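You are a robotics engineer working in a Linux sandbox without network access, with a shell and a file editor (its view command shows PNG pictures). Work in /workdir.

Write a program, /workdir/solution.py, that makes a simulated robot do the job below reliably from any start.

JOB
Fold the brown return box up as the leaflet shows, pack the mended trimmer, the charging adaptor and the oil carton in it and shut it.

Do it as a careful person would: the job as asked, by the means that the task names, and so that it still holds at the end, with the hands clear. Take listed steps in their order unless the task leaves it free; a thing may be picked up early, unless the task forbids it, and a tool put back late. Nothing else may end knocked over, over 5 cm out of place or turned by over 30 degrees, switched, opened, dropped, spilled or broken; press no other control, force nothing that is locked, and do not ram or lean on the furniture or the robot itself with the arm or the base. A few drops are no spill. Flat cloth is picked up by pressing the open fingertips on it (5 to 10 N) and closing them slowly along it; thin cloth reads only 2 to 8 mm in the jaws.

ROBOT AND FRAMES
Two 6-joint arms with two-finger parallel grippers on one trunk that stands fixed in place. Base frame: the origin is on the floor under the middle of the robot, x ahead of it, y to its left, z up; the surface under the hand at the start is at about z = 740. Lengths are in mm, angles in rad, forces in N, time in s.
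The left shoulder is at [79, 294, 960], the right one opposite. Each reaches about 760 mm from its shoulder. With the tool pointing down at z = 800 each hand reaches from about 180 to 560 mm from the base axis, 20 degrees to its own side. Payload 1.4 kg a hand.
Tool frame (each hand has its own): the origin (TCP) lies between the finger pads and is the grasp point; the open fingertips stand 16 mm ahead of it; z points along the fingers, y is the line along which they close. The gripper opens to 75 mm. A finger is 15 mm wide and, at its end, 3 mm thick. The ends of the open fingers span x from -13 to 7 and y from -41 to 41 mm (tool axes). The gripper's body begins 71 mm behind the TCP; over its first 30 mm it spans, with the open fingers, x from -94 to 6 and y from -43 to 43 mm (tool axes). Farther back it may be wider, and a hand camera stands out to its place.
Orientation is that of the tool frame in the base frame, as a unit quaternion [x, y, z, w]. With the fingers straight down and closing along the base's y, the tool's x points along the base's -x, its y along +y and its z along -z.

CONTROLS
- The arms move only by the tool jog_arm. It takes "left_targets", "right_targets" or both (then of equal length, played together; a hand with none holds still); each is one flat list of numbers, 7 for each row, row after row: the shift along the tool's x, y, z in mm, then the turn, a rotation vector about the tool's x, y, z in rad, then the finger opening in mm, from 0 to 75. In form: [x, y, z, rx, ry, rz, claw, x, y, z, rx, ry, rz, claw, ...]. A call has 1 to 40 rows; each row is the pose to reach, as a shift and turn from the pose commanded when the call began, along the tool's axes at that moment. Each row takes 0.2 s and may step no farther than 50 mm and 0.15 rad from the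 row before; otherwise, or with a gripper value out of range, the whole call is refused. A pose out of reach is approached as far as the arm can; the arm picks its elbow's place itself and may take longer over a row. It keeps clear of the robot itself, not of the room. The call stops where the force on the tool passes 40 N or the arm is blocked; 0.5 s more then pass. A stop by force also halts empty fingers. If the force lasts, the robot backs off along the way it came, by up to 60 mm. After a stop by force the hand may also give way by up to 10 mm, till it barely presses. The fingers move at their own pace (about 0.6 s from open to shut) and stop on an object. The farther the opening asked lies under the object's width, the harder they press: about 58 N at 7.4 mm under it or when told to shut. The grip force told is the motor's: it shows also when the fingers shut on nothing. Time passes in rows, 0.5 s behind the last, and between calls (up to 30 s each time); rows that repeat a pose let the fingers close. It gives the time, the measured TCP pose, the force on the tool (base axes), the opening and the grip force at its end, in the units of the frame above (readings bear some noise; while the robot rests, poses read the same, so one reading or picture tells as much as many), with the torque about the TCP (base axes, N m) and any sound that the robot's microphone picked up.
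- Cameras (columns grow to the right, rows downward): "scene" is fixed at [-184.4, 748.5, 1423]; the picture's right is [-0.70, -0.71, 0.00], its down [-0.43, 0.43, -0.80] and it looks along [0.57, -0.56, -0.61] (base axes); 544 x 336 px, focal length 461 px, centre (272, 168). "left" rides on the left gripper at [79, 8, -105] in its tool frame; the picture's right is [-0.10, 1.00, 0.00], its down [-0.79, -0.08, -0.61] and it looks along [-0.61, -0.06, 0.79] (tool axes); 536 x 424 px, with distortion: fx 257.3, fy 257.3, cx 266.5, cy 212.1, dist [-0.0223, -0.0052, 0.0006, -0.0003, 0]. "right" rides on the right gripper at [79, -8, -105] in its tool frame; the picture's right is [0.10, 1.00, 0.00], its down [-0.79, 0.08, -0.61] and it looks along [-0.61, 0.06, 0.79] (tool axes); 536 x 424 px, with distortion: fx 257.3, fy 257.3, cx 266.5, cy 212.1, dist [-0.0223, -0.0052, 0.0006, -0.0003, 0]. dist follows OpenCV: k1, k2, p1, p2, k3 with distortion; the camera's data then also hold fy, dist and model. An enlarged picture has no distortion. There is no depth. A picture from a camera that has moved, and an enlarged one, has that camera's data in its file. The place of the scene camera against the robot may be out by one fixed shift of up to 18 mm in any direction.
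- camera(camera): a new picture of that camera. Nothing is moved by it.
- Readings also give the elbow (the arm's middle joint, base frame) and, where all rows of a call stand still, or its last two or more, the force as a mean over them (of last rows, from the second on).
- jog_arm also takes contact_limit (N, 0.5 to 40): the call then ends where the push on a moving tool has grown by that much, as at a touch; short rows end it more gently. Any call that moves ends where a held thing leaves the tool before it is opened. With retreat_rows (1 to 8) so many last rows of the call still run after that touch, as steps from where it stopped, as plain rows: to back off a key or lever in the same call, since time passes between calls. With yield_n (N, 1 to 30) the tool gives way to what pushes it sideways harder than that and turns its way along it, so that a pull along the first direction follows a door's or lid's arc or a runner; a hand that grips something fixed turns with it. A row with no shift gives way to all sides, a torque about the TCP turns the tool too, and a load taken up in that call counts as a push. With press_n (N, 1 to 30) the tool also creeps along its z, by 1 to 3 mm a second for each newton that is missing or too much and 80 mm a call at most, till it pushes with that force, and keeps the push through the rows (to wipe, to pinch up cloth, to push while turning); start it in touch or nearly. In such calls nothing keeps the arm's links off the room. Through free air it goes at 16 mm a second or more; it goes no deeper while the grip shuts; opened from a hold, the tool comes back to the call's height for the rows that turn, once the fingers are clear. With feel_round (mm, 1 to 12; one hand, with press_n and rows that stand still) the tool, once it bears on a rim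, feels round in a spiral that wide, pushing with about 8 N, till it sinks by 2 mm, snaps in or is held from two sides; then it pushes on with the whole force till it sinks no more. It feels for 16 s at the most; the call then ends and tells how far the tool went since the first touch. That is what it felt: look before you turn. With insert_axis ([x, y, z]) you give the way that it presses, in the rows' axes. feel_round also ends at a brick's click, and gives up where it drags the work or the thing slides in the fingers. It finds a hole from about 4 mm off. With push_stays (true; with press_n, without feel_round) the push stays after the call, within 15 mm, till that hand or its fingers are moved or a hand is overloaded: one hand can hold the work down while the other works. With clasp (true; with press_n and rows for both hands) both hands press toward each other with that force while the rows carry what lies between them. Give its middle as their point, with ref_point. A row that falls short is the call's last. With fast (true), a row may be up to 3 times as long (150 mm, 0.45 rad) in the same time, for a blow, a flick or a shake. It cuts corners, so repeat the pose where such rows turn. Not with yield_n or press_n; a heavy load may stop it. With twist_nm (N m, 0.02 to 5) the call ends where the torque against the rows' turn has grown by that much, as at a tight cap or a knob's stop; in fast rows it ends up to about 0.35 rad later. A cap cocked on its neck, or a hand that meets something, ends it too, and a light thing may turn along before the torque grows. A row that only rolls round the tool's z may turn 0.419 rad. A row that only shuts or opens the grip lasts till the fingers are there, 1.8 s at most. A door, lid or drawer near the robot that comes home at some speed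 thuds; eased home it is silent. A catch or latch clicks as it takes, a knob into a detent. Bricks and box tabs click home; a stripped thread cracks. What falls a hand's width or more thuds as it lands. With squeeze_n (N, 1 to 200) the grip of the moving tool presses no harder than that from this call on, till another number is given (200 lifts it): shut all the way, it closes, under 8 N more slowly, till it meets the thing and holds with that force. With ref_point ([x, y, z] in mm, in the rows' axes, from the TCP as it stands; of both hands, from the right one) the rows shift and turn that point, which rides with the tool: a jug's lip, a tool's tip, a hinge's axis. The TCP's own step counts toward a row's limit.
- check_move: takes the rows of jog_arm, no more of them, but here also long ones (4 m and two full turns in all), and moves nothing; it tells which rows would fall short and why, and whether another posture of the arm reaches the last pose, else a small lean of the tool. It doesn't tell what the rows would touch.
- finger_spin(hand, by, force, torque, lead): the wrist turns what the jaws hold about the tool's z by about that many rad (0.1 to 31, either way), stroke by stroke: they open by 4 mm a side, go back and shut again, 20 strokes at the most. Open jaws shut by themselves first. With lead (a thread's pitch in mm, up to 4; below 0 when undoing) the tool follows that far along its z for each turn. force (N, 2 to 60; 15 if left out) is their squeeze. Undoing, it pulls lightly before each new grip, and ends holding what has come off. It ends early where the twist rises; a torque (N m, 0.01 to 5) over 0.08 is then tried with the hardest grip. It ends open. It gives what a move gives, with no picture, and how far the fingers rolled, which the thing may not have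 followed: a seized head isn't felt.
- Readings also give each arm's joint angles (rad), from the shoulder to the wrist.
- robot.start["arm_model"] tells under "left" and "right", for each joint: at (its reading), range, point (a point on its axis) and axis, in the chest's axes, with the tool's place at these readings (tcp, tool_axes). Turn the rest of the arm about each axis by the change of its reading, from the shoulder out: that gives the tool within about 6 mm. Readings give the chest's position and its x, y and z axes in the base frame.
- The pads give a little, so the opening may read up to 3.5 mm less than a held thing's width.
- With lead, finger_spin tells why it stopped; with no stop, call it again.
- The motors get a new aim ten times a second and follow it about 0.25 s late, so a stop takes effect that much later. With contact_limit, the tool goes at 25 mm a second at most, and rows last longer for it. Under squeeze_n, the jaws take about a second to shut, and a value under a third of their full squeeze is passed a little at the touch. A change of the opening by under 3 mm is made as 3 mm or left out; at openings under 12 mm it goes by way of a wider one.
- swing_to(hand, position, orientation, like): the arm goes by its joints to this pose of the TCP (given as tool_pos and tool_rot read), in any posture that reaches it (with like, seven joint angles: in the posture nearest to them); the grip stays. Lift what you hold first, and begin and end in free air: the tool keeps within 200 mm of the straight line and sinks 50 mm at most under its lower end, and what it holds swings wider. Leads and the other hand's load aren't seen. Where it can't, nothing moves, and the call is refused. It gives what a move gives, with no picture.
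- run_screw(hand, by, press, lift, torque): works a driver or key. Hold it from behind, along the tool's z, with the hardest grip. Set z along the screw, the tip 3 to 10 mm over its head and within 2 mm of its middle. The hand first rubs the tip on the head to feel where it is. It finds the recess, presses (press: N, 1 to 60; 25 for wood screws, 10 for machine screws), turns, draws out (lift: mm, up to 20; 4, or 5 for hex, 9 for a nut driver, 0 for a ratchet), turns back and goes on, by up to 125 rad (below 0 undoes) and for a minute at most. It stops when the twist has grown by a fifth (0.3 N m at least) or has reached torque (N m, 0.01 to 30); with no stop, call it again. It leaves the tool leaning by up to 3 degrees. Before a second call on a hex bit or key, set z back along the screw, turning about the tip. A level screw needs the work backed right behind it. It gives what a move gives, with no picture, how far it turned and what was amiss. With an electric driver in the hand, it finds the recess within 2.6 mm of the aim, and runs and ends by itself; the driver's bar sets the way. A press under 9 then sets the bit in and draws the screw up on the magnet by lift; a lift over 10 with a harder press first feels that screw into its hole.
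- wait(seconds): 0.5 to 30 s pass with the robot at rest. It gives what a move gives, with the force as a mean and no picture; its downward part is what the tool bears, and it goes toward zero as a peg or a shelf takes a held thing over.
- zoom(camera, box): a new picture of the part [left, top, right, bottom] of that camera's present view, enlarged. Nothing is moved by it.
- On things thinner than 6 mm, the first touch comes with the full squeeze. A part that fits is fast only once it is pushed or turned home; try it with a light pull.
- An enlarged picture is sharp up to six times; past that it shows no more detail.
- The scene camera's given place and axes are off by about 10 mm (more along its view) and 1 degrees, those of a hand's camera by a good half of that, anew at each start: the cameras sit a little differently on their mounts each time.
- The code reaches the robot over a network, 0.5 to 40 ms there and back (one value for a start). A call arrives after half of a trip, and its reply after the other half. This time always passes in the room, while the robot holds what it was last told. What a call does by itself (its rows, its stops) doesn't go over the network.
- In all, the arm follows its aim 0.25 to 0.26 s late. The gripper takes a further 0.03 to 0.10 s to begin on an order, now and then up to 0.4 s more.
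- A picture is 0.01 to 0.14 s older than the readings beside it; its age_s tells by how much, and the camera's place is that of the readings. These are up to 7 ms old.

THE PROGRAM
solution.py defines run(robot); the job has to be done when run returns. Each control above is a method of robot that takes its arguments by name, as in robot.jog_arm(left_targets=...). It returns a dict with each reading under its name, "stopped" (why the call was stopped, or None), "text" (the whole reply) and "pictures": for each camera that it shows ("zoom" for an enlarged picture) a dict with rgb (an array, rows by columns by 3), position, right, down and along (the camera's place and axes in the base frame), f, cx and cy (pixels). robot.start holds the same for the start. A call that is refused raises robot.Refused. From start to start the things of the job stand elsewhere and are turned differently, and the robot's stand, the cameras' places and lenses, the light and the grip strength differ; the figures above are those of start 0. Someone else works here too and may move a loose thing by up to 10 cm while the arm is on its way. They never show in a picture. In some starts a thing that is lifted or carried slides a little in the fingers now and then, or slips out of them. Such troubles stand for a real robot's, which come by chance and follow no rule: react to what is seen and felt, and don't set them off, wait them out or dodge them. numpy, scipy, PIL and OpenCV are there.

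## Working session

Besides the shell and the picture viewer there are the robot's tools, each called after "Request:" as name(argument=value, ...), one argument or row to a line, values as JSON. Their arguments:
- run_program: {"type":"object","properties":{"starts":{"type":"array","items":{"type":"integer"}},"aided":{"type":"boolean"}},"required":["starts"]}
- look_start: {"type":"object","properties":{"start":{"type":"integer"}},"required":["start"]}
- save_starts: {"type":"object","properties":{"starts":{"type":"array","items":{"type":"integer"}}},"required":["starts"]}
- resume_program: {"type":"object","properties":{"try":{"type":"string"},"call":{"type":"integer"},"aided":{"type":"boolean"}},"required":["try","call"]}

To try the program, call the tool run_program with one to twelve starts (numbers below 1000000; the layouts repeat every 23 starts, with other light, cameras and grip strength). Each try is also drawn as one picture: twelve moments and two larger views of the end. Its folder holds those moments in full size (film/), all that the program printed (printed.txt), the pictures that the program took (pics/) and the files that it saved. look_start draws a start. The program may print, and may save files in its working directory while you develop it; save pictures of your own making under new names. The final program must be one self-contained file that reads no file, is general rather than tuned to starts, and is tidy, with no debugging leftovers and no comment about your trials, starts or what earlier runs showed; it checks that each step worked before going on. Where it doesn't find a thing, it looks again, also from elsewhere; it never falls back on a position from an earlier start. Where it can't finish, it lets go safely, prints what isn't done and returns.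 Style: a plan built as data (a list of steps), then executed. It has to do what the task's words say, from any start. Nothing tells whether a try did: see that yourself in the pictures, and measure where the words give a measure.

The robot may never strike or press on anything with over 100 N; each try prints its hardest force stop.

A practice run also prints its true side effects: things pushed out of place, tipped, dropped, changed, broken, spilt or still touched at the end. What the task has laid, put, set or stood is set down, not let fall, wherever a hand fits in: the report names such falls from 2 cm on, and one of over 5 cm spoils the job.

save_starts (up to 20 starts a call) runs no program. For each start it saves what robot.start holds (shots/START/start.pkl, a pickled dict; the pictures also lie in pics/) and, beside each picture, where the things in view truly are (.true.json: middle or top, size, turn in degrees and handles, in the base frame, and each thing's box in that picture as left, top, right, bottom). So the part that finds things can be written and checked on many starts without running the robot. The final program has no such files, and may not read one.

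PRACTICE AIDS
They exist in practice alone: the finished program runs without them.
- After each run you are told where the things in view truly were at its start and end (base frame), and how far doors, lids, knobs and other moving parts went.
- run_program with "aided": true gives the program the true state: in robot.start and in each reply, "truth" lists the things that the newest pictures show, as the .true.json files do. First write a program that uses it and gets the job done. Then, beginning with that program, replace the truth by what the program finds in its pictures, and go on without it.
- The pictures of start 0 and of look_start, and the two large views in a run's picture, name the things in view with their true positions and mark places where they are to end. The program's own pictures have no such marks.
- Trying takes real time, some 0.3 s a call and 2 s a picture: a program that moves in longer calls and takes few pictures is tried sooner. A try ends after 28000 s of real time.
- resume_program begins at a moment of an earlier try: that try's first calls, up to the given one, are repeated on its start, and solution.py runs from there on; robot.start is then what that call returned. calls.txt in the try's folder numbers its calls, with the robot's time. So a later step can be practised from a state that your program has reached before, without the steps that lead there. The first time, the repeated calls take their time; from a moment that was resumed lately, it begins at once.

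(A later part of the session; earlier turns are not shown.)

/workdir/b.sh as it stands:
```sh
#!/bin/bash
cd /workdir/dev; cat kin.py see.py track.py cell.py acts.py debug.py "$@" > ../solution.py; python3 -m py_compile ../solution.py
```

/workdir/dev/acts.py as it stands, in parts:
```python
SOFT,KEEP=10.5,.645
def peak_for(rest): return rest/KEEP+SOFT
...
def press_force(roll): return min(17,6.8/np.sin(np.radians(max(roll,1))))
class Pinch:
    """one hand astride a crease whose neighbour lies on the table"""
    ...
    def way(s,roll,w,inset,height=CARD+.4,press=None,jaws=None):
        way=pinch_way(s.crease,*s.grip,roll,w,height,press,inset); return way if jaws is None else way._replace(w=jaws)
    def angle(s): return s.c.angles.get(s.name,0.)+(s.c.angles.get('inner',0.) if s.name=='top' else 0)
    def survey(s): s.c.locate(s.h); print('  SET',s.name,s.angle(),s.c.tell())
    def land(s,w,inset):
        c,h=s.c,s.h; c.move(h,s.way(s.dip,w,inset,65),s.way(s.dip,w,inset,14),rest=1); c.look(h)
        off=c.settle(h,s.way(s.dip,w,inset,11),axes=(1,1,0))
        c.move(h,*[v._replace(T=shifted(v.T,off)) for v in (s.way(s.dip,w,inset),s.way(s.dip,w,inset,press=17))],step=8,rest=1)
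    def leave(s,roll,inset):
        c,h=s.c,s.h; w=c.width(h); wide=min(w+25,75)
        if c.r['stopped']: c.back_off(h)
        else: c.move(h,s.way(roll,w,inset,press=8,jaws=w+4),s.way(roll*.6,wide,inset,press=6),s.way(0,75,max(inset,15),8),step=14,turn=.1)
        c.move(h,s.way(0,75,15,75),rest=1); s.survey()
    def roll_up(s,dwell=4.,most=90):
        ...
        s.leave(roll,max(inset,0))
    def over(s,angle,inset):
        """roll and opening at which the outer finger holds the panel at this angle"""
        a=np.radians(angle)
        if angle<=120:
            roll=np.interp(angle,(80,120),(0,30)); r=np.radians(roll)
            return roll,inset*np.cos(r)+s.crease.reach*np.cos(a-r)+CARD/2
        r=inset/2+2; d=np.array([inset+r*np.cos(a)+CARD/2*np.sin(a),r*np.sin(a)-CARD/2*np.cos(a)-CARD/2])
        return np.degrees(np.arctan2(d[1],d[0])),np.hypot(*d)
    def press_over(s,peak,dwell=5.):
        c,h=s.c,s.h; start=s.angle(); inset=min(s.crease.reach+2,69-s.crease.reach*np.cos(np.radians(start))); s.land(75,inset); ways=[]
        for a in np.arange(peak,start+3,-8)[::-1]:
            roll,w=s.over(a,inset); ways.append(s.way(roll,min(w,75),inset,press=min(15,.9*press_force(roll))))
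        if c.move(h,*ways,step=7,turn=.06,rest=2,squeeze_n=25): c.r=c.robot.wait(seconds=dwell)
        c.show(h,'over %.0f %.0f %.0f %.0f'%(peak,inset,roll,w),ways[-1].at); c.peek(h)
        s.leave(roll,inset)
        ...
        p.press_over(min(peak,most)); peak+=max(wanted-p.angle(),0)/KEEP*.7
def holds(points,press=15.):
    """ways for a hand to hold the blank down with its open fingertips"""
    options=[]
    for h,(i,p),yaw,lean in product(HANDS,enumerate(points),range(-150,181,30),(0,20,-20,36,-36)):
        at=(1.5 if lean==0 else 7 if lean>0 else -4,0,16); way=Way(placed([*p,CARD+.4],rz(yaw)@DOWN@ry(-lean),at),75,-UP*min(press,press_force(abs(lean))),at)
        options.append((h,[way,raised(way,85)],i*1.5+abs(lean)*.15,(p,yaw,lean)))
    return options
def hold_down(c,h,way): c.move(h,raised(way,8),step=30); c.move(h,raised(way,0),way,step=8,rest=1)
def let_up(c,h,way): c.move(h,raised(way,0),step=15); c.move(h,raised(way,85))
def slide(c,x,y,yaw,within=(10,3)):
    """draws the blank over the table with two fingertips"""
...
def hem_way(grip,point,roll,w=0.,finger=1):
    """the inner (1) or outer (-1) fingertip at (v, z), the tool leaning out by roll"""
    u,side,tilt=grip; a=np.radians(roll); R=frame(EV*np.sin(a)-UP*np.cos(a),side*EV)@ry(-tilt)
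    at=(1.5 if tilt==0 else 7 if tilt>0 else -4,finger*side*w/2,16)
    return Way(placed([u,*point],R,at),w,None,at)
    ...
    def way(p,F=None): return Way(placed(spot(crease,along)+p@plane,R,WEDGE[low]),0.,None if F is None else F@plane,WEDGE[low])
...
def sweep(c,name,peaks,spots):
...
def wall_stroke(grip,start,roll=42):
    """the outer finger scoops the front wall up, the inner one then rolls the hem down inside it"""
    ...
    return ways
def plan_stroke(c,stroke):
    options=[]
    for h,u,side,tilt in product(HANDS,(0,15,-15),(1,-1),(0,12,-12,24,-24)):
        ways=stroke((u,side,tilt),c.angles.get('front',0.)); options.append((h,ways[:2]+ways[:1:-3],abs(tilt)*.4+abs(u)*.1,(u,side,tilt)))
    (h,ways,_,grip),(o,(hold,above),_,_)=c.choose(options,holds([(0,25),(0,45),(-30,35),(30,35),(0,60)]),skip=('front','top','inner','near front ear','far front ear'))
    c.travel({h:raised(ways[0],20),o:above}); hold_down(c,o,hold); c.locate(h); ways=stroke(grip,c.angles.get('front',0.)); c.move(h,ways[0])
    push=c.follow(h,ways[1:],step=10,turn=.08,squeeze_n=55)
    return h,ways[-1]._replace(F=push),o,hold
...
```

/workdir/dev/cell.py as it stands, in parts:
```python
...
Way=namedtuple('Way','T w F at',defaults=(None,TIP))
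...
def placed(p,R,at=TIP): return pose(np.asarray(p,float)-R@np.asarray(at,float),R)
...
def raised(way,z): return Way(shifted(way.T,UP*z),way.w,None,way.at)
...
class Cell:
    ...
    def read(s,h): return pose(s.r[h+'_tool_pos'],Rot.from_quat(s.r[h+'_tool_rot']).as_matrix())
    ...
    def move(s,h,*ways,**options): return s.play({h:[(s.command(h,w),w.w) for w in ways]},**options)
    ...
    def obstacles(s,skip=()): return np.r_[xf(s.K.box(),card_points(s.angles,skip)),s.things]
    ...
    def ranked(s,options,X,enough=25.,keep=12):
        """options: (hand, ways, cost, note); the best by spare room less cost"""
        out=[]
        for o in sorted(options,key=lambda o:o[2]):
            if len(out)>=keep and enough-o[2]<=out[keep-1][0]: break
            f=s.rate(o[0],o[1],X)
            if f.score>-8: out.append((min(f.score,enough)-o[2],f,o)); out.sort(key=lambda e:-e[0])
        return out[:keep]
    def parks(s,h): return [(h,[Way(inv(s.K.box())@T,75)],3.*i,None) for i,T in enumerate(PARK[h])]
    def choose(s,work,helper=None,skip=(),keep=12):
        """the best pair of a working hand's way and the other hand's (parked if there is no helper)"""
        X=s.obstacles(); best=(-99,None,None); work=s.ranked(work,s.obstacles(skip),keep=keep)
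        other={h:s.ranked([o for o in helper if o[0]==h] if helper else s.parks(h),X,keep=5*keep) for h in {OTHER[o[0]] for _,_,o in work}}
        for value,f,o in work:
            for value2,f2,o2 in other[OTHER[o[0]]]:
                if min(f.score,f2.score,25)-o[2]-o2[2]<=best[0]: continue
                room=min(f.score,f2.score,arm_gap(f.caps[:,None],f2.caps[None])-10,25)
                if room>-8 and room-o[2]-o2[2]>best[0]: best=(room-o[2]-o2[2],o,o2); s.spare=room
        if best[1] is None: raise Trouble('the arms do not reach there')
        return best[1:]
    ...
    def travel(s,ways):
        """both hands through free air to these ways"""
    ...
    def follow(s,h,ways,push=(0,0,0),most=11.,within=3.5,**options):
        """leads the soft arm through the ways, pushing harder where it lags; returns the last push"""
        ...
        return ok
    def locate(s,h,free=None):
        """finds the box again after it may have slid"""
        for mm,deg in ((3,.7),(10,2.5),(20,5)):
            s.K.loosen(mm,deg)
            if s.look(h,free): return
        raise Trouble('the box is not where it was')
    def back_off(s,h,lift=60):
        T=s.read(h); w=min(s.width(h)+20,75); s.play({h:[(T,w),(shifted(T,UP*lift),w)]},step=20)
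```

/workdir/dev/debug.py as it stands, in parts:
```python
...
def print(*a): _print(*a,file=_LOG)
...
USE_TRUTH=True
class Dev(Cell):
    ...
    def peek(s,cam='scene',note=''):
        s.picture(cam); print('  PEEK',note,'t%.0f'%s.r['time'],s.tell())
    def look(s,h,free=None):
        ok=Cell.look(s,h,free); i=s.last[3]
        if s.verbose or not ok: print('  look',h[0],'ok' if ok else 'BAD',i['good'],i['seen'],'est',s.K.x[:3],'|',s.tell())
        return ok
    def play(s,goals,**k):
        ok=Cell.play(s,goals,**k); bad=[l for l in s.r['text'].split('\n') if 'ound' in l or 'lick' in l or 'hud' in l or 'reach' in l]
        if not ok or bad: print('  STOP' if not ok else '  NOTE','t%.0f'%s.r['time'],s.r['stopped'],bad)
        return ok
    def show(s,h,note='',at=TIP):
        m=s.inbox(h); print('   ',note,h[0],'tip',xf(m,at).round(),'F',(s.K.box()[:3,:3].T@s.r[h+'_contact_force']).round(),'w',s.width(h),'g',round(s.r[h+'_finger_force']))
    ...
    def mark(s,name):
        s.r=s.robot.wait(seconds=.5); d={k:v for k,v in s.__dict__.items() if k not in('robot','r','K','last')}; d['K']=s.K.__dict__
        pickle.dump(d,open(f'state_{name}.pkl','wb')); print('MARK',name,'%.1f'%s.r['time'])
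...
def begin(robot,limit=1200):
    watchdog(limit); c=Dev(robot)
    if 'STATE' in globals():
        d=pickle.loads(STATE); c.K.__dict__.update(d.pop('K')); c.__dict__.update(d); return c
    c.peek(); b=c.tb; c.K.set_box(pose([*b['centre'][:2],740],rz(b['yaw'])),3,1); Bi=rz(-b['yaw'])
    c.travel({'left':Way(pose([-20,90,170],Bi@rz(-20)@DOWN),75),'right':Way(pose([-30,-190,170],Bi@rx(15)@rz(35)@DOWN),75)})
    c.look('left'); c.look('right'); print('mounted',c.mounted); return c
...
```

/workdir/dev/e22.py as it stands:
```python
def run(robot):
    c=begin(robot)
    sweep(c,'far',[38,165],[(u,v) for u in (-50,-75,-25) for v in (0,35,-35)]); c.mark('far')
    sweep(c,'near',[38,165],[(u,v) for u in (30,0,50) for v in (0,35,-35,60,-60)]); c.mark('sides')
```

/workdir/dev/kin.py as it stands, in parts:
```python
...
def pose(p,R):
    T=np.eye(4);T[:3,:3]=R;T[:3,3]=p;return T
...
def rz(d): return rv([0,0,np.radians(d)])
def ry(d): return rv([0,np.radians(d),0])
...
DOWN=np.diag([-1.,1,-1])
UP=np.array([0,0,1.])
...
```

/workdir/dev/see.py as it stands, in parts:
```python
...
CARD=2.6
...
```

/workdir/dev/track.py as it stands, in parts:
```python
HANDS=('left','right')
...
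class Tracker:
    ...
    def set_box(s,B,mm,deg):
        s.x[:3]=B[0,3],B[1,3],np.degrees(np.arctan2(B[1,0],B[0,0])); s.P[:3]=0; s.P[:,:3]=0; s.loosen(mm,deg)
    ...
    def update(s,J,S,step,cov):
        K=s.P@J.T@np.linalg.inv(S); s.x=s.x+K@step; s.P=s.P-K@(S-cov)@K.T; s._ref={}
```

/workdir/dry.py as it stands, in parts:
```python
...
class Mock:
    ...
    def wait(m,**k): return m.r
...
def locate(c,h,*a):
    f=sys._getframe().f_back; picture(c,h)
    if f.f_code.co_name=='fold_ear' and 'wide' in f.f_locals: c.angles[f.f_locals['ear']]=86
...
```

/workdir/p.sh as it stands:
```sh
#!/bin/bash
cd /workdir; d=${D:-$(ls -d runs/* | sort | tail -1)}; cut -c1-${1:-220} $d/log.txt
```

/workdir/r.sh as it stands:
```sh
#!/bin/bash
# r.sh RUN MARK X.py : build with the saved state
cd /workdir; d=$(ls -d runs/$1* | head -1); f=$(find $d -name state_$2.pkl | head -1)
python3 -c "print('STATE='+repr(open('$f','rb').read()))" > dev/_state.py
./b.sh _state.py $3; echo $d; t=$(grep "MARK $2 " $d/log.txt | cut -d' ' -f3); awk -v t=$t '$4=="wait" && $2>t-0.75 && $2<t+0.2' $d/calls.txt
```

```bash
cd /workdir; for n in 032 033; do echo == $n; D=$(ls -d runs/$n*) ./p.sh 130 | head -60; done
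```

```text
== 032
  PEEK  t0 box 415,76,1 y-4 t0 
mounted {'left', 'right'}
  plan left (60, -1, 0, 44.0) | None spare 2 1.0s
  SET far 0.0 box 415,76,1 y-4 t0 
    shut l tip [97.  61.8 -1.4] z [-0.05, 0.01, -1.0] F [ 2.4 -0.4 14.7] w 55.2 grip 7.9
  PEEK w 53.5 grip 7.6 t21 box 416,76,1 y-4 t0 far=17.9
  PEEK w 40.2 grip 0.1 t22 box 415,76,1 y-4 t0 far=5.9
  SET far 5.9 box 413,76,1 y-4 t0 far=5.9
    shut l tip [95.7 62.1 -1.7] z [-0.05, 0.01, -1.0] F [-0.4 -0.2 15.9] w 56.3 grip 8.4
  PEEK w 54.4 grip 7.0 t37 box 414,76,1 y-4 t0 far=23.7
  PEEK w 38.5 grip 0.0 t38 box 412,77,1 y-4 t0 far=7.3
  SET far 7.3 box 409,77,1 y-4 t0 far=7.3
    shut l tip [96.6 61.4 -1.6] z [-0.05, 0.01, -1.0] F [-0.2 -0.5 15. ] w 55.9 grip 7.8
  PEEK w 50.4 grip 7.9 t52 box 409,77,1 y-4 t0 far=24.3
  PEEK w 47.0 grip 13.0 t53 box 408,78,1 y-4 t0 far=36.5
  PEEK w 46.4 grip 9.5 t55 box 407,78,1 y-4 t0 far=52.8
  SET far 25.4 box 405,78,1 y-4 t0 far=25.4
    shut l tip [100.9  63.   -1.7] z [-0.04, 0.01, -1.0] F [ 1.3 -0.  16.2] w 43.4 grip 11.1
  PEEK w 43.1 grip 9.9 t73 box 405,78,1 y-3 t0 far=44.0
  PEEK w 42.0 grip 12.9 t74 box 405,78,1 y-3 t0 far=58.4
  PEEK w 38.5 grip 12.1 t77 box 405,78,1 y-3 t0 far=76.4
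  SET far 40.6 box 402,79,1 y-3 t0 far=40.6
    shut l tip [93.5 60.2 -2.2] z [-0.08, 0.01, -1.0] F [-3.5 -0.1 15.3] w 27.0 grip 2.9
    clamp l tip [94.8 59.6  0.4] z [-0.01, -0.01, -1.0] F [0.6 0.  7. ] w 2.3 grip 33.5
  PEEK w 2.4 grip 33.4 t94 box 400,79,2 y-3 t0 far=100.5
  PEEK w 2.8 grip 34.8 t95 box 398,80,2 y-3 t0 fbe=3.0 far=111.8
  PEEK w 6.0 grip 35.3 t97 box 398,80,2 y-3 t0 far=122.8
  SET far 72.5 box 398,79,1 y-3 t0 far=72.5
  STOP t118 stopped in row 21 (left hand): the arm was blocked (hand on something outside); the commanded pose is now the measured
    over 52 29 35 l tip [66.4 56.1 13.4] z [0.55, -0.02, -0.84] F [ 1.1 -0.2 -0.3] w 34.9 grip 0.7
  PEEK  t118 box 390,78,2 y-3 t0 far=102.4
  PEEK  t118 box 387,78,1 y-3 t0 far=101.8
  look l BAD 29 162 est [399.8  76.4  -3. ] | box 375,79,1 y-2 t0 far=75.7
  SET far 75.7 box 375,79,1 y-2 t0 far=75.7
  look l BAD 14 79 est [399.8  76.4  -3. ] | box 375,79,1 y-2 t0 far=75.7
  STOP t148 stopped in row 30 (left hand): the arm was blocked (hand on something outside); the commanded pose is now the measured
    over 52 25 31 l tip [62.  64.   9.2] z [0.47, 0.02, -0.88] F [ 1.1  0.8 -0.6] w 30.5 grip 0.0
  PEEK  t148 box 371,79,1 y-2 t0 far=88.8
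  PEEK  t148 box 366,80,1 y-2 t0 far=87.6
  look l BAD 20 155 est [399.8  76.4  -3. ] | box 358,79,1 y-2 t0 far=75.7
  SET far 75.7 box 358,79,1 y-2 t0 far=75.7
  look l BAD 7 83 est [399.8  76.4  -3. ] | box 358,79,1 y-2 t0 far=75.7
    over 52 18 27 l tip [43.9 68.6 -2.2] z [0.31, 0.04, -0.95] F [ 2.2 -0.5 16.1] w 27.8 grip 0.0
  PEEK  t177 box 358,80,1 y-2 t0 far=85.1
  PEEK  t177 box 357,80,1 y-2 t0 far=85.0
  look l BAD 25 161 est [399.8  76.4  -3. ] | box 355,78,2 y-2 t0 far=74.4
  SET far 74.4 box 355,78,2 y-2 t0 far=74.4
MARK far 192.4
  plan left (30, -1, 12, 44.0) | None spare 9 1.3s
  look l BAD 20 165 est [399.8  76.4  -3. ] | box 355,78,2 y-2 t0 far=74.4
  SET near 0.3 box 355,78,2 y-2 t0 far=74.4
  look l BAD 19 121 est [399.8  76.4  -3. ] | box 355,78,2 y-2 t0 far=74.4
  STOP t208 None ["left hand out of reach, approached as far as the arm can: row 1 (row 1: the arm would meet the robot's body; sh
    shut l tip [-113.9   32.1    0.5] z [-0.02, -0.2, -0.98] F [ 4.4 -2.8 13.4] w 44.8 grip 1.3
    clamp l tip [-121.1   34.9   -0.6] z [-0.07, -0.2, -0.98] F [ 2.4 -1.8 22.6] w 0.0 grip 42.0
  PEEK w 0.0 grip 41.5 t211 box 348,79,1 y-2 t0 far=74.3
  PEEK w 0.0 grip 41.5 t212 box 348,79,1 y-2 t0 far=74.3
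  PEEK w 0.0 grip 41.4 t214 box 328,90,1 y-2 t0 far=57.3
  look l BAD 21 167 est [399.8  76.4  -3. ] | box 302,104,1 y-3 t0 far=64.5
  SET near 0.4 box 302,104,1 y-3 t0 far=64.5
== 033
  PEEK  t0 box 415,76,1 y-4 t0 
mounted {'left', 'right'}
  plan left (60, -1, 0, 44.0) | None spare 2 0.8s
  SET far 0.0 box 415,76,1 y-4 t0 
    shut l tip [97.  61.1 -1.5] z [-0.05, 0.01, -1.0] F [ 3.3 -0.3 15.5] w 55.7 grip 13.1
  PEEK roll 14 w 55.0 grip 8.8 t24 box 416,76,1 y-4 t0 far=18.1
  SET far 4.8 box 414,76,1 y-4 t0 far=4.8
    shut l tip [97.3 62.  -2.5] z [-0.05, 0.01, -1.0] F [-0.1 -0.2 14.2] w 54.1 grip 9.2
  PEEK roll 23 w 37.3 grip 0.0 t40 box 415,76,1 y-4 t0 far=5.9
  SET far 5.9 box 413,76,1 y-4 t0 far=5.9
    shut l tip [96.4 62.5 -2. ] z [-0.05, 0.01, -1.0] F [ 0.7 -1.1 15.3] w 55.3 grip 8.8
  PEEK roll 28 w 37.1 grip 0.1 t56 box 411,77,1 y-4 t0 far=5.9
  SET far 6.1 box 402,78,1 y-4 t0 far=6.1
    shut l tip [96.6 62.1 -1.7] z [-0.05, 0.01, -1.0] F [ 0.3 -0.3 14.5] w 55.4 grip 8.4
  PEEK roll 30 w 46.4 grip 10.7 t78 box 401,79,1 y-4 t0 far=31.9
  SET far 13.5 box 398,79,1 y-4 t0 far=13.5
    shut l tip [98.1 61.9 -1.2] z [-0.04, 0.01, -1.0] F [ 1.9 -0.6 15.5] w 53.2 grip 9.3
  PEEK roll 44 w 45.5 grip 8.5 t99 box 397,79,1 y-4 t0 far=59.9
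  SET far 31.9 box 394,80,1 y-4 t0 far=31.9
    shut l tip [97.9 61.8 -1.5] z [-0.05, 0.01, -1.0] F [ 3.2 -0.8 16.6] w 37.9 grip 4.6
    clamp l tip [99.8 61.7  1. ] z [-0.01, -0.0, -1.0] F [ 1.6 -1.3  7.5] w 2.2 grip 54.2
  PEEK roll 44 w 2.9 grip 54.3 t122 box 388,82,1 y-4 t0 far=126.2
  SET far 73.3 box 391,79,1 y-4 t0 far=73.3
    over 52 29 35 l tip [48.8 60.8  1.5] z [0.48, -0.0, -0.88] F [ 2.8 -1.2  8.8] w 35.3 grip 0.4
  PEEK  t138 box 391,80,1 y-4 t0 far=131.8
  SET far 78.2 box 389,80,1 y-4 t0 far=78.2
    over 52 26 32 l tip [52.1 63.2  1.5] z [0.46, 0.02, -0.89] F [ 1.5 -0.9  9.4] w 32.8 grip 3.5
  PEEK  t164 box 390,80,1 y-4 t0 fbe=-2.9 far=135.9 ffe=-2.9
  SET far 80.9 box 388,80,1 y-3 t0 far=80.9
  STOP t192 stopped in row 24 (left hand): the arm was blocked (hand on something outside); the commanded pose is now the measured
    over 52 24 30 l tip [71.2 58.1 12.4] z [0.5, 0.01, -0.87] F [ 1.5 -1.3  0.7] w 30.4 grip 0.2
  PEEK  t192 box 377,80,1 y-3 t0 far=102.6
  look l BAD 16 139 est [392.1  75.2  -2.5] | box 369,81,2 y-2 t0 far=81.0
  SET far 81.0 box 369,81,2 y-2 t0 far=81.0
MARK far 207.1
  plan left (60, -1, -12, 44.0) | None spare -4 1.3s
  SET near 0.4 box 369,81,2 y-2 t0 far=81.0
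  STOP t216 None ["left hand out of reach, approached as far as the arm can: row 1 (row 1: the arm would meet the robot's body; sh
  STOP t221 None ["left hand out of reach, approached as far as the arm can: row 3 (row 3: the arm would meet the robot's body; sh
  STOP t222 None ["left hand out of reach, approached as far as the arm can: row 1 (row 1: the arm would meet the robot's body; sh
    shut l tip [-101.4   57.1    2.9] z [0.05, 0.19, -0.98] F [ 0.5 -2.8  2.1] w 52.1 grip 2.8
  PEEK roll 14 w 19.3 grip 0.1 t225 box 364,81,1 y-2 t0 far=80.7
  SET near 0.1 box 374,87,1 y-3 t0 far=80.7
  STOP t236 None ["left hand out of reach, approached as far as the arm can: row 1 (row 1: the arm would meet the robot's body; sh
    shut l tip [-97.4  55.2   0. ] z [0.02, 0.21, -0.98] F [ 1.6 -1.7 20.1] w 54.1 grip 12.2
  PEEK roll 14 w 53.5 grip 9.6 t245 box 376,85,1 y-3 t0 near=16.6 far=80.6
  STOP t246 stopped in row 4 (left hand): the arm was blocked (hand on something outside); the commanded pose is now the measured 
  SET near 3.6 box 378,86,1 y-3 t0 near=3.6 far=80.6
  STOP t255 None ["left hand out of reach, approached as far as the arm can: row 4 (row 4: the arm would meet the robot's body; sh
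  STOP t256 None ["left hand out of reach, approached as far as the arm can: row 1 (row 1: the arm would meet the robot's body; sh
    shut l tip [-97.4  55.2   0.4] z [0.06, 0.16, -0.98] F [-0.9 -0.7 14.6] w 55.8 grip 9.1
  PEEK roll 17 w 54.5 grip 10.8 t265 box 378,86,1 y-3 t0 near=26.8 far=80.6
  SET near 10.3 box 378,87,1 y-3 t0 near=10.3 far=80.6
  STOP t269 None ["left hand out of reach, approached as far as the arm can: row 2 (row 2: the arm would meet the robot's body; sh
  STOP t274 None ["left hand out of reach, approached as far as the arm can: row 5 (row 5: the arm would meet the robot's body; sh
  STOP t274 None ["left hand out of reach, approached as far as the arm can: row 1 (row 1: the arm would meet the robot's body; sh
    shut l tip [-100.3   56.9    1.1] z [0.05, 0.2, -0.98] F [ 0.4 -1.3 14.2] w 53.0 grip 9.0
  STOP t276 None ["left hand out of reach, approached as far as the arm can: row 3 (row 3: the arm would meet the robot's body; sh
  PEEK roll 44 w 52.1 grip 13.1 t276 box 376,86,1 y-3 t0 near=14.2 far=80.6
  STOP t280 None ["left hand out of reach, approached as far as the arm can: row 4 (row 4: the arm would meet the robot's body; sh
```

```bash
cd /workdir && python3 - <<'E'
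import re
s=open('dev/acts.py').read()
a=s.index("    def over(s,angle,inset):"); b=s.index("def holds(points")
s=s[:a]+'''    def press_over(s,peak,dwell=5.,roll=20.):
        c,h=s.c,s.h; reach=s.crease.reach; out=reach*np.cos(np.radians(s.angle())); inset=min(reach+7,68-max(out,0))
        a,r=np.radians([peak if inset>reach else min(peak,132),roll]); last=(inset*np.sin(a)+CARD/2*(1+np.cos(a)))/np.sin(a-r)
        force=min(15,.92*press_force(np.degrees(np.arccos(np.cos(r)*np.cos(np.radians(s.grip[2])))))); s.land(75,inset)
        ways=[s.way(roll*k,75,inset,press=force) for k in (.5,1)]+[s.way(roll,w,inset,press=force) for w in np.arange(last,73,4.)[::-1]]
        if c.move(h,*ways,step=7,turn=.06,rest=2,squeeze_n=25): c.r=c.robot.wait(seconds=dwell)
        c.show(h,'over %.0f %.0f %.0f %.0f'%(peak,inset,roll,last),ways[-1].at); c.peek(h)
        s.leave(roll,inset); return inset>reach
def fold_up(c,name,wanted):
    p=Pinch(c,name)
    for _ in range(7):
        if p.angle()>=50: break
        p.roll_up()
    peak=peak_for(wanted)+8
    for _ in range(4):
        if p.angle()>=wanted-2.5: return
        if p.press_over(peak): peak=min(peak+max(wanted-p.angle(),0)/KEEP*.8,173)
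'''+s[b:]
open('dev/acts.py','w').write(s)
open('dev/e23.py','w').write('''def run(robot):
    c=begin(robot)
    fold_up(c,'far',93); c.mark('far')
    slide(c,425,110,3); c.mark('slid')
    fold_up(c,'near',93); c.mark('sides')
''')
E
./b.sh e23.py && timeout 300 python3 dry.py 13 | tail -30
```

```text
mounted set()
  plan left [60, -1, 0, 44.0] | None spare 1 1.2s
  SET far 0.0 box 415,76,1 y-4 t0 
  SET far 33 
  SET far 66 
  SET far 85 
  SET far 85 
  SET far 85 
  SET far 85 
MARK far 0.0
  plan left [(0, 20), -120, 0] | None spare 25 0.2s
  SLID [425.4 132.6   4. ] 
  plan left [(0, 20), -120, 0] | None spare 25 0.2s
  SLID [431.1  87.5   1.7] 
  plan left [(0, 20), -120, 0] | None spare 25 0.2s
  SLID [410.8 133.8   4.2] 
  plan left [(0, 20), -120, 0] | None spare 25 0.2s
  SLID [446.5  84.4   1.5] 
MARK slid 0.0
  plan left [30, -1, 12, 35.0] | None spare 25 0.8s
  SET near 0.0 
  SET near 33 
  SET near 66 
  SET near 85 
  SET near 85 
  SET near 85 
  SET near 85 
MARK sides 0.0
dry ok 103
```

Request:
run_program(
  starts=[13],
  aided=true,
)

```text
start 13: the program crashed; ended at 117 s after 68 calls; force stops 0; side effects: none; picture: runs/044_start13/film.png
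truly, at the start (base frame, mm): brown return box middle [415.0, 76.0, 741.0], turned -4.0 degrees; mended trimmer middle [373.0, -177.0, 752.0], turned -173.0 degrees; brown return box inside top [415.0, 77.0, 743.0], turned -4.0 degrees; charging adaptor middle [474.0, -297.0, 752.0], turned 2.0 degrees; oil carton middle [589.0, -210.0, 752.0], turned 174.0 degrees; brown return box left side middle [288.0, 85.0, 741.0], turned to 0.0 degrees (shut 90.0, open 0.0); brown return box left back ear middle [296.0, 196.0, 741.0], turned to 0.0 degrees (shut 90.0, open 0.0); brown return box left front ear middle [280.0, -28.0, 741.0], turned to -0.0 degrees (shut 90.0, open 0.0); brown return box back wall middle [423.0, 188.0, 741.0], turned to -0.0 degrees (shut 90.0, open 0.0); brown return box front wall middle [407.0, -36.0, 741.0], turned to -0.0 degrees (shut 90.0, open 0.0); brown return box wall top middle [405.0, -65.0, 741.0], turned to -0.0 degrees (shut 90.0, open 0.0); brown return box inner wall middle [403.0, -93.0, 741.0], turned to -0.0 degrees (shut 90.0, open 0.0); brown return box right side middle [542.0, 67.0, 741.0], turned to 0.0 degrees (shut 90.0, open 0.0); brown return box left lid wing middle [314.0, 306.0, 741.0], turned to 0.0 degrees (shut 90.0, open 0.0); brown return box lid middle [430.0, 294.0, 741.0], turned to 0.0 degrees (shut 90.0, open 0.0); brown return box right back ear middle [549.0, 178.0, 741.0], turned to 0.0 degrees (shut 90.0, open 0.0)
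truly, at the end (base frame, mm): brown return box middle [358.0, 75.0, 741.0], turned -2.0 degrees; mended trimmer middle [373.0, -177.0, 752.0], turned -173.0 degrees; brown return box inside top [358.0, 76.0, 743.0], turned -2.0 degrees; charging adaptor middle [474.0, -297.0, 752.0], turned 2.0 degrees; oil carton middle [589.0, -210.0, 752.0], turned 174.0 degrees; brown return box right back ear middle [469.0, 183.0, 766.0], turned to 0.7 degrees (shut 90.0, open 0.0); brown return box right side middle [466.0, 71.0, 767.0], turned to 77.1 degrees (shut 90.0, open 0.0); brown return box right lid wing middle [482.0, 293.0, 742.0], turned to 0.1 degrees (shut 90.0, open 0.0); brown return box back wall middle [362.0, 187.0, 741.0], turned to 0.0 degrees (shut 90.0, open 0.0); brown return box right front ear middle [462.0, -41.0, 766.0], turned to 0.0 degrees (shut 90.0, open 0.0); leaflet middle [753.0, 137.0, 873.0], turned -100.0 degrees; brown return box lid middle [366.0, 294.0, 741.0], turned to -0.0 degrees (shut 90.0, open 0.0); brown return box front wall middle [355.0, -38.0, 742.0], turned to 0.0 degrees (shut 90.0, open 0.0); brown return box inner wall middle [353.0, -95.0, 742.0], turned to -0.0 degrees (shut 90.0, open 0.0); brown return box wall top middle [354.0, -66.0, 742.0], turned to -0.0 degrees (shut 90.0, open 0.0); brown return box left side middle [231.0, 79.0, 742.0], turned to 0.5 degrees (shut 90.0, open 0.0)
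truly, parts that move: brown return box left side turns from 90 (shut) to 0 (open) degrees: 0 at the start, 0 to 0.5 on the way, 0.5 at the end; brown return box left back ear turns from 90 (shut) to 0 (open) degrees: 0 at the start, 0 to 0.7 on the way, 0.5 at the end; brown return box left front ear turns from 90 (shut) to 0 (open) degrees: -0 at the start, -0 to -0 on the way, -0 at the end; brown return box back wall turns from 90 (shut) to 0 (open) degrees: -0 at the start, -0 to 0.5 on the way, 0 at the end; brown return box front wall turns from 90 (shut) to 0 (open) degrees: -0 at the start, -0 to 0.2 on the way, 0 at the end; brown return box wall top turns from 90 (shut) to 0 (open) degrees: -0 at the start, -0 to -0 on the way, -0 at the end; brown return box inner wall turns from 90 (shut) to 0 (open) degrees: -0 at the start, -0 to -0 on the way, -0 at the end; brown return box right side turns from 90 (shut) to 0 (open) degrees: 0 at the start, 0 to 131.7 on the way, 77.1 at the end
Traceback (most recent call last):
  File "solution.py", line 805, in run
    fold_up(c,'far',93); c.mark('far')
    ~~~~~~~^^^^^^^^^^^^
  File "solution.py", line 584, in fold_up
    if p.press_over(peak): peak=min(peak+max(wanted-p.angle(),0)/KEEP*.8,173)
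       ~~~~~~~~~~~~^^^^^^
  File "solution.py", line 575, in press_over
    s.leave(roll,inset); return inset>reach
    ~~~~~~~^^^^^^^^^^^^
  File "solution.py", line 556, in leave
    c.move(h,s.way(0,75,15,75),rest=1); s.survey()
                                        ~~~~~~~~^^
  File "solution.py", line 547, in survey
    def survey(s): s.c.locate(s.h); print('  SET',s.name,s.angle(),s.c.tell())
                   ~~~~~~~~~~^^^^^
  File "solution.py", line 514, in locate
    raise Trouble('the box is not where it was')
<run_path>.Trouble: the box is not where it was
```

```bash
cd /workdir; ./p.sh 150
```

```text
  PEEK  t0 box 415,76,1 y-4 t0 
mounted {'right', 'left'}
  plan left [60, -1, 0, 44.0] | None spare 1 1.2s
  SET far 0.0 
    shut l tip [104.  60.  -2.] F [ 2.  1. 16.] w 48.1 g 8
  PEEK roll 44 w 46.6 grip 8.4 t26 far=44
  SET far 19.9 box 411,76,1 y-4 t0 far=20
    shut l tip [101.  62.  -3.] F [ 1. -1. 14.] w 46.1 g 15
  PEEK roll 44 w 43.0 grip 7.4 t49 far=67
  SET far 36.2 box 408,76,1 y-4 t0 far=36
    shut l tip [98. 62. -2.] F [-4.  1. 16.] w 29.4 g 4
    clamp l tip [100.  61.   1.] F [ 2. -1.  9.] w 2.2 g 54
  PEEK roll 44 w 3.4 grip 53.6 t71 box 402,79,1 y-4 t0 far=126
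  SET far 72.0 box 399,78,1 y-4 t0 far=72
    over 163 52 20 26 l tip [56. 63.  0.] F [ 4. -0. 12.] w 25.9 g 4
  PEEK  t92 box 393,78,1 y-3 t0 far=132
  SET far 77.1 box 385,77,1 y-3 t0 far=77
  look l BAD 29 88 est [396.9  75.   -2.1] | 
    over 173 57 20 15 l tip [54. 66.  1.] F [ 3.  1. 10.] w 15.8 g 4
  PEEK  t113 box 371,78,1 y-2 t0 far=115
  look l BAD 18 152 est [396.9  75.   -2.1] | box 358,75,1 y-2 t0 far=77
  look l BAD 23 117 est [396.9  75.   -2.1] | 
  look l BAD 19 116 est [396.9  75.   -2.1] | 
```

```bash
cd /workdir && python3 - <<'E'
s=open('dev/acts.py').read()
a=s.index("    def press_over(s"); b=s.index("def fold_up(")
s=s[:a]+'''    def over(s,angle,inset):
        """the outer fingertip on the panel at this angle, the inner one holding the blank down"""
        a=np.radians(angle); most=min(s.most,38.); r=inset*(.62 if most>33 else .53)
        if angle<=92+most:
            roll=np.interp(angle,(85,85+most),(0,most)); b=np.radians(roll); w=inset*np.cos(b)+s.crease.reach*np.cos(a-b)+CARD/2
        else:
            d=np.array([inset+r*np.cos(a)+CARD/2*np.sin(a),r*np.sin(a)-CARD/2*np.cos(a)-CARD/2]); roll=min(np.degrees(np.arctan2(d[1],d[0])),most); b=np.radians(roll)
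            w=(inset*np.sin(a)+CARD/2*(1+np.cos(a)))/np.sin(a-b)
        lean=np.degrees(np.arccos(np.cos(b)*np.cos(np.radians(s.grip[2]))))
        return s.way(roll,min(w,75),inset,press=min(13,.88*press_force(lean)))
    def press_over(s,peak,dwell=4.):
        c,h=s.c,s.h; reach=s.crease.reach; start=s.angle(); inset=min(reach+7,69-max(reach*np.cos(np.radians(start)),0))
        if inset<reach: peak=min(peak,132)
        s.land(75,inset); ways=[s.over(a,inset) for a in np.arange(peak,start-4,-4.)[::-1]]
        if c.move(h,*ways,step=7,turn=.08,rest=2,squeeze_n=25): c.r=c.robot.wait(seconds=dwell)
        c.show(h,'over %.0f %.0f %.0f'%(peak,inset,ways[-1].w),ways[-1].at); c.peek(h)
        if c.r['stopped'] or not c.move(h,*ways[::-1],s.way(0,75,inset,8),step=9,turn=.1): c.back_off(h)
        c.move(h,s.way(0,75,inset,65),s.way(0,75,15,75),rest=1); s.survey(); return inset>reach
'''+s[b:]
open('dev/acts.py','w').write(s)
s=open('dev/debug.py').read()
s=s.replace("    def play(s,goals,**k):","""    def locate(s,h,free=None):
        try: Cell.locate(s,h,free)
        except Trouble:
            if not USE_TRUTH: raise
            b=s.tb; print('  LOST: truth used'); s.K.set_box(pose([*b['centre'][:2],740],rz(b['yaw'])),3,1); s.look(h)
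    def play(s,goals,**k):""")
open('dev/debug.py','w').write(s)
E
./b.sh e23.py && timeout 300 python3 dry.py 13 | tail -4
```

```text
  SET near 66 
  SET near 66 
MARK sides 0.0
dry ok 103
```

Request:
run_program(
  starts=[13],
  aided=true,
)

```text
start 13: the program ran to its end; ended at 414 s after 228 calls; force stops 0; side effects: none; picture: runs/045_start13/film.png
truly, at the start (base frame, mm): brown return box middle [415.0, 76.0, 741.0], turned -4.0 degrees; mended trimmer middle [373.0, -177.0, 752.0], turned -173.0 degrees; brown return box inside top [415.0, 77.0, 743.0], turned -4.0 degrees; charging adaptor middle [474.0, -297.0, 752.0], turned 2.0 degrees; oil carton middle [589.0, -210.0, 752.0], turned 174.0 degrees; brown return box left side middle [288.0, 85.0, 741.0], turned to 0.0 degrees (shut 90.0, open 0.0); brown return box left back ear middle [296.0, 196.0, 741.0], turned to 0.0 degrees (shut 90.0, open 0.0); brown return box left front ear middle [280.0, -28.0, 741.0], turned to -0.0 degrees (shut 90.0, open 0.0); brown return box back wall middle [423.0, 188.0, 741.0], turned to -0.0 degrees (shut 90.0, open 0.0); brown return box front wall middle [407.0, -36.0, 741.0], turned to -0.0 degrees (shut 90.0, open 0.0); brown return box wall top middle [405.0, -65.0, 741.0], turned to -0.0 degrees (shut 90.0, open 0.0); brown return box inner wall middle [403.0, -93.0, 741.0], turned to -0.0 degrees (shut 90.0, open 0.0); brown return box right side middle [542.0, 67.0, 741.0], turned to 0.0 degrees (shut 90.0, open 0.0); brown return box left lid wing middle [314.0, 306.0, 741.0], turned to 0.0 degrees (shut 90.0, open 0.0); brown return box lid middle [430.0, 294.0, 741.0], turned to 0.0 degrees (shut 90.0, open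 0.0); brown return box right back ear middle [549.0, 178.0, 741.0], turned to 0.0 degrees (shut 90.0, open 0.0)
truly, at the end (base frame, mm): brown return box middle [436.0, 115.0, 742.0], turned 10.0 degrees; mended trimmer middle [373.0, -177.0, 752.0], turned -173.0 degrees; brown return box inside top [436.0, 117.0, 743.0], turned 10.0 degrees; charging adaptor middle [474.0, -297.0, 752.0], turned 2.0 degrees; oil carton middle [589.0, -210.0, 752.0], turned 174.0 degrees; brown return box left side middle [332.0, 97.0, 767.0], turned to 80.0 degrees (shut 90.0, open 0.0); brown return box left front ear middle [350.0, -14.0, 767.0], turned to -1.3 degrees (shut 90.0, open 0.0); brown return box left back ear middle [313.0, 207.0, 766.0], turned to -1.3 degrees (shut 90.0, open 0.0); brown return box front wall middle [455.0, 4.0, 742.0], turned to 0.0 degrees (shut 90.0, open 0.0); brown return box back wall middle [418.0, 226.0, 742.0], turned to -0.0 degrees (shut 90.0, open 0.0); brown return box wall top middle [460.0, -24.0, 742.0], turned to 0.0 degrees (shut 90.0, open 0.0); brown return box inner wall middle [465.0, -52.0, 742.0], turned to -0.0 degrees (shut 90.0, open 0.0); brown return box left lid wing middle [284.0, 315.0, 742.0], turned to 0.3 degrees (shut 90.0, open 0.0); brown return box right side middle [541.0, 133.0, 767.0], turned to 80.0 degrees (shut 90.0, open 0.0); brown return box right front ear middle [560.0, 22.0, 767.0], turned to -1.0 degrees (shut 90.0, open 0.0); brown return box right back ear middle [522.0, 243.0, 767.0], turned to 0.1 degrees (shut 90.0, open 0.0)
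truly, parts that move: brown return box left side turns from 90 (shut) to 0 (open) degrees: 0 at the start, 0 to 135 on the way, 80 at the end; brown return box left back ear turns from 90 (shut) to 0 (open) degrees: 0 at the start, -2.6 to 0.5 on the way, -1.3 at the end; brown return box left front ear turns from 90 (shut) to 0 (open) degrees: -0 at the start, -2.6 to 0.1 on the way, -1.3 at the end; brown return box back wall turns from 90 (shut) to 0 (open) degrees: -0 at the start, -0 to 0.5 on the way, -0 at the end; brown return box front wall turns from 90 (shut) to 0 (open) degrees: -0 at the start, -0 to 0.6 on the way, 0 at the end; brown return box wall top turns from 90 (shut) to 0 (open) degrees: -0 at the start, -0 to -0 on the way, 0 at the end; brown return box inner wall turns from 90 (shut) to 0 (open) degrees: -0 at the start, -0 to -0 on the way, -0 at the end; brown return box right side turns from 90 (shut) to 0 (open) degrees: 0 at the start, 0 to 137.3 on the way, 80 at the end
```

```bash
cd /workdir; ./p.sh 150
```

```text
  PEEK  t0 box 415,76,1 y-4 t0 
mounted {'right', 'left'}
  plan left [60, -1, 0, 44.0] | None spare 1 1.1s
  SET far 0.0 
    shut l tip [106.  61.  -2.] F [ 2. -1. 15.] w 45.2 g 10
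  PEEK roll 44 w 0.0 grip 0.6 t24 box 418,77,1 y-4 t0 
  look l BAD 31 143 est [414.9  74.   -4.4] | box 398,78,1 y-4 t0 
  SET far 0.1 
    shut l tip [103.  62.  -2.] F [ 2. -0. 15.] w 49.9 g 8
  PEEK roll 44 w 46.3 grip 7.4 t47 far=45
  SET far 21.6 box 393,78,1 y-4 t0 far=22
    shut l tip [103.  61.  -2.] F [ 1. -1. 16.] w 45.8 g 14
  PEEK roll 44 w 44.6 grip 7.7 t67 box 394,79,1 y-4 t0 far=65
  SET far 34.8 box 389,79,1 y-4 t0 far=35
    shut l tip [100.  62.  -1.] F [ 3. -0. 16.] w 29.8 g 4
    clamp l tip [100.  60.   1.] F [ 3. -1.  8.] w 2.2 g 55
  PEEK roll 44 w 3.4 grip 54.3 t89 box 381,81,1 y-3 t0 far=125
  look l BAD 49 129 est [389.2  76.2  -4.4] | box 380,79,1 y-4 t0 far=72
  SET far 71.8 
    over 163 53 24 l tip [57. 64.  4.] F [ 1. -1. 10.] w 24.0 g 3
  PEEK  t113 box 378,80,1 y-3 t0 fbe=-4 far=137 ffe=-4
  SET far 80.8 box 371,81,1 y-3 t0 fbe=0 far=81 ffe=-1
    over 173 58 23 l tip [61. 63.  6.] F [ 0. -0. 11.] w 23.5 g 2
  PEEK  t139 box 372,81,1 y-3 t0 fbe=-5 far=137 ffe=-5
  look l BAD 14 97 est [375.   76.6  -2.5] | box 358,83,1 y-2 t0 far=81 fbe=0 ffe=-1
  SET far 81.3 
    over 173 58 23 l tip [61. 64.  6.] F [1. 0. 9.] w 23.8 g 2
  PEEK  t165 box 358,84,1 y-2 t0 fbe=-4 far=137 ffe=-4
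  look l BAD 25 73 est [361.1  78.9  -1.5] | box 343,86,1 y-2 t0 fbe=1 far=81 ffe=-1
  SET far 81.4 
    over 173 58 23 l tip [61. 63.  6.] F [ 2.  0. 11.] w 23.5 g 2
  PEEK  t193 box 342,86,1 y-2 t0 fbe=-4 far=137 ffe=-4
  look l BAD 15 114 est [346.4  81.   -0.6] | box 327,88,1 y-1 t0 far=82 fbe=0 ffe=-1
  SET far 81.5 
MARK far 202.2
  plan left [(0, -20), -90, 0] | None spare 23 1.5s
    slid l tip [102.   6.   0.] F [-5. -1.  6.] w 74.9 g 1
  look l BAD 33 129 est [430.2 109.3   2.4] | box 398,103,1 y6 t0 
  SLID [408.3 106.5   4.4] 
  plan left [(0, 20), -120, 0] | None spare 25 0.2s
    slid l tip [30. 27.  1.] F [-3. -0.  6.] w 74.8 g 0
  SLID [419.1 106.7   5.9] box 412,106,1 y7 t0 
MARK slid 228.9
  plan left [0, -1, 0, 35.0] | None spare 21 0.9s
  SET near 0.5 
    shut l tip [-110.    0.    1.] F [ 0. -2. 16.] w 46.4 g 14
  PEEK roll 35 w 46.2 grip 12.1 t250 box 411,106,1 y7 t0 near=37
  SET near 15.8 box 414,107,1 y7 t0 near=16
    shut l tip [-109.   -0.    1.] F [-2. -2. 16.] w 45.8 g 15
  PEEK roll 35 w 45.4 grip 13.0 t268 box 412,108,1 y7 t0 near=49
  SET near 23.8 box 414,109,1 y8 t0 near=24
    shut l tip [-107.    1.    1.] F [-1. -1. 16.] w 45.1 g 12
  PEEK roll 35 w 43.3 grip 11.2 t287 box 412,109,1 y8 t0 near=61
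  SET near 32.2 box 416,111,2 y8 t0 near=32
    shut l tip [-108.   -0.    1.] F [-0.  0. 14.] w 33.6 g 7
    clamp l tip [-107.   -0.    2.] F [-3.  1.  7.] w 3.4 g 7
  PEEK roll 35 w 4.2 grip 10.7 t309 box 426,110,1 y8 t0 near=116
  SET near 66.0 box 427,111,1 y8 t0 near=66
    over 132 48 36 l tip [-59.   2.   3.] F [-4.  1. 10.] w 37.9 g 0
  PEEK  t330 box 425,110,1 y8 t0 near=122
  SET near 71.4 box 426,111,1 y8 t0 near=71
    over 163 53 24 l tip [-68.   4.   3.] F [ 1. -1. 10.] w 24.5 g 3
  PEEK  t354 box 424,110,1 y8 t0 near=135 nbe=-2 nfe=-2
  SET near 79.2 box 426,111,1 y8 t0 near=79
    over 173 58 23 l tip [-71.   4.   3.] F [-1. -1. 12.] w 23.4 g 3
  PEEK  t380 box 425,111,1 y8 t0 near=135
  SET near 79.8 box 433,113,1 y9 t0 near=80
    over 173 58 23 l tip [-69.   3.   3.] F [-0. -1. 12.] w 24.0 g 3
  PEEK  t405 box 431,113,1 y9 t0 near=134
  SET near 80.0 box 436,115,2 y10 t0 near=80
MARK sides 414.4
```

```bash
cd /workdir && python3 - <<'E'
s=open('dev/acts.py').read()
a=s.index("def plan_stroke(")
s=s[:a]+'''HEM=('front','top','inner','near front ear','far front ear')
def rim_way(grip,z=57.5,press=None):
    """the shut fingertips on the rim of the double wall"""
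    u,yaw,lean=grip; R=ry(np.sign(u)*lean)@rz(yaw)@DOWN
    return Way(placed([u,-80.5,z],R),0.,None if press is None else -UP*press)
def lift_hem(c):
    p=Pinch(c,'top')
    for _ in range(4):
        if p.angle()>=10.5: break
        p.roll_up()
def crease_hem(c): sweep(c,'top',[145],[(0,25),(0,45),(-30,35),(30,35),(0,60)])
def raise_wall(c):
    strokes,rims=[],[]
    for h,u,side,tilt in product(HANDS,(55,-55,35,-35),(1,-1),(12,24,34)):
        grip=(u,side,tilt); ways=wall_stroke(grip,c.angles.get('front',0.))
        if side*u<0: strokes.append((h,ways[:2]+ways[:1:-3][::-1],tilt*.1+abs(u)*.05,grip))
    for h,u,yaw,lean in product(HANDS,(60,-60,80,-80),range(-150,181,30),(0,10)):
        grip=(u,yaw,lean); rims.append((h,[rim_way(grip,57.5,28),rim_way(grip,120)],lean*.3+abs(u)*.02+6*abs(np.cos(np.radians(yaw))),grip))
    strokes=[o for _,_,o in c.ranked(strokes,c.obstacles(HEM),keep=24)]
    (h,_,_,grip),(o,_,_,rim)=c.choose([(h,ways[-1:],cost,grip) for h,ways,cost,grip in strokes],rims,skip=HEM,both=True)
    (h,ways,_,_),(o,(hold,above),_,_)=c.choose([s for s in strokes if (s[0],s[3])==(h,grip)],holds([(0,25),(0,45),(-30,35),(30,35),(0,60)]),skip=HEM)
    c.travel({h:raised(ways[0],20),o:above}); hold_down(c,o,hold); c.locate(h); ways=wall_stroke(grip,c.angles.get('front',0.)); c.move(h,ways[0])
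    push=c.follow(h,ways[1:],step=10,turn=.08,squeeze_n=55)
    last=hem_way(grip,(-78.5,22),0,10.); push=c.follow(h,[last._replace(w=14.),last],push*.5); c.show(h,'pinch',last.at); c.peek(h)
    c.angles.update(front=90,top=54,inner=126); let_up(c,o,hold); c.travel({o:rim_way(rim,120)._replace(w=75)}); c.locate(o); c.grips=h,o,grip,rim,last; c.mark('pinched')
def press_rim(c):
    h,o,grip,rim,last=c.grips
    c.move(o,rim_way(rim,100),rest=2,squeeze_n=55); push=c.follow(o,[rim_way(rim,66)],within=1.)*(1,1,0)
    for f in (6,12,17,22,26,30):
        way=rim_way(rim,57.5-f*.12,f); c.move(o,way._replace(F=way.F+push),step=5,rest=6); c.show(o,'down %d'%f); c.peek(o); c.peek(h); c.show(h,'',last.at)
    c.move(o,rim_way(rim,62),step=8); c.move(o,rim_way(rim,120)._replace(w=75)); c.peek(o); c.peek(h)
    c.move(h,last._replace(w=30),rest=2); c.move(h,raised(last._replace(w=30),80)); c.peek(h); c.peek()
'''
open('dev/acts.py','w').write(s)
s=open('dev/cell.py').read()
s=s.replace("def choose(s,work,helper=None,skip=(),keep=12):","def choose(s,work,helper=None,skip=(),keep=12,both=False):").replace("X=s.obstacles(); best=(-99,None,None); work","X=s.obstacles(skip if both else ()); best=(-99,None,None); work")
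open('dev/cell.py','w').write(s)
open('dev/e24.py','w').write('''def run(robot):
    c=begin(robot)
    raise_wall(c); press_rim(c); c.mark('wall')
''')
E
./r.sh 039 front e24.py && timeout 300 python3 dry.py 13 401 127 -2| tail -40 | cut -c1-150
```

```text
runs/039_start13
488 687.7 s wait
  plan right [-55, 1, 34] | (80, 60, 0) spare 8 0.2s
  plan right [-55, 1, 34] | ((0, 60), 0, 0) spare 9 0.8s
   > [ -55. -122.   31.] lag [ 0.  0. -0.] push [0. 0. 0.] w 46 
   > [ -55. -116.   36.] lag [ 0.  0. -0.] push [0. 0. 0.] w 46 
   > [ -55. -108.   42.] lag [-0.  0. -0.] push [0. 0. 0.] w 46 
   > [-55. -99.  45.] lag [-0. -0. -0.] push [0. 0. 0.] w 46 
   > [-55. -90.  47.] lag [-0. -0. -0.] push [0. 0. 0.] w 46 
   > [-55. -53.  60.] lag [-0. -0. -0.] push [0. 0. 0.] w 46 
   > [-55. -53.  52.] lag [-0. -0.  0.] push [0. 0. 0.] w 46 
   > [-55. -56.  43.] lag [-0. -0.  0.] push [0. 0. 0.] w 46 
   > [-55. -60.  36.] lag [-0. -0.  0.] push [0. 0. 0.] w 46 
   > [-55. -66.  30.] lag [-0. -0.  0.] push [0. 0. 0.] w 46 
   > [-55. -74.  27.] lag [-0. -0.  0.] push [0. 0. 0.] w 46 
   > [-55. -78.  22.] lag [-0. -0.  0.] push [0. 0. 0.] w 14 
   > [-55. -78.  22.] lag [-0. -0.  0.] push [0. 0. 0.] w 10 
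MARK pinched 0.0
   > [ 80. -80.  66.] lag [-0. -0.  0.] push [0. 0. 0.] w 0 
MARK wall 0.0
dry ok 32
```

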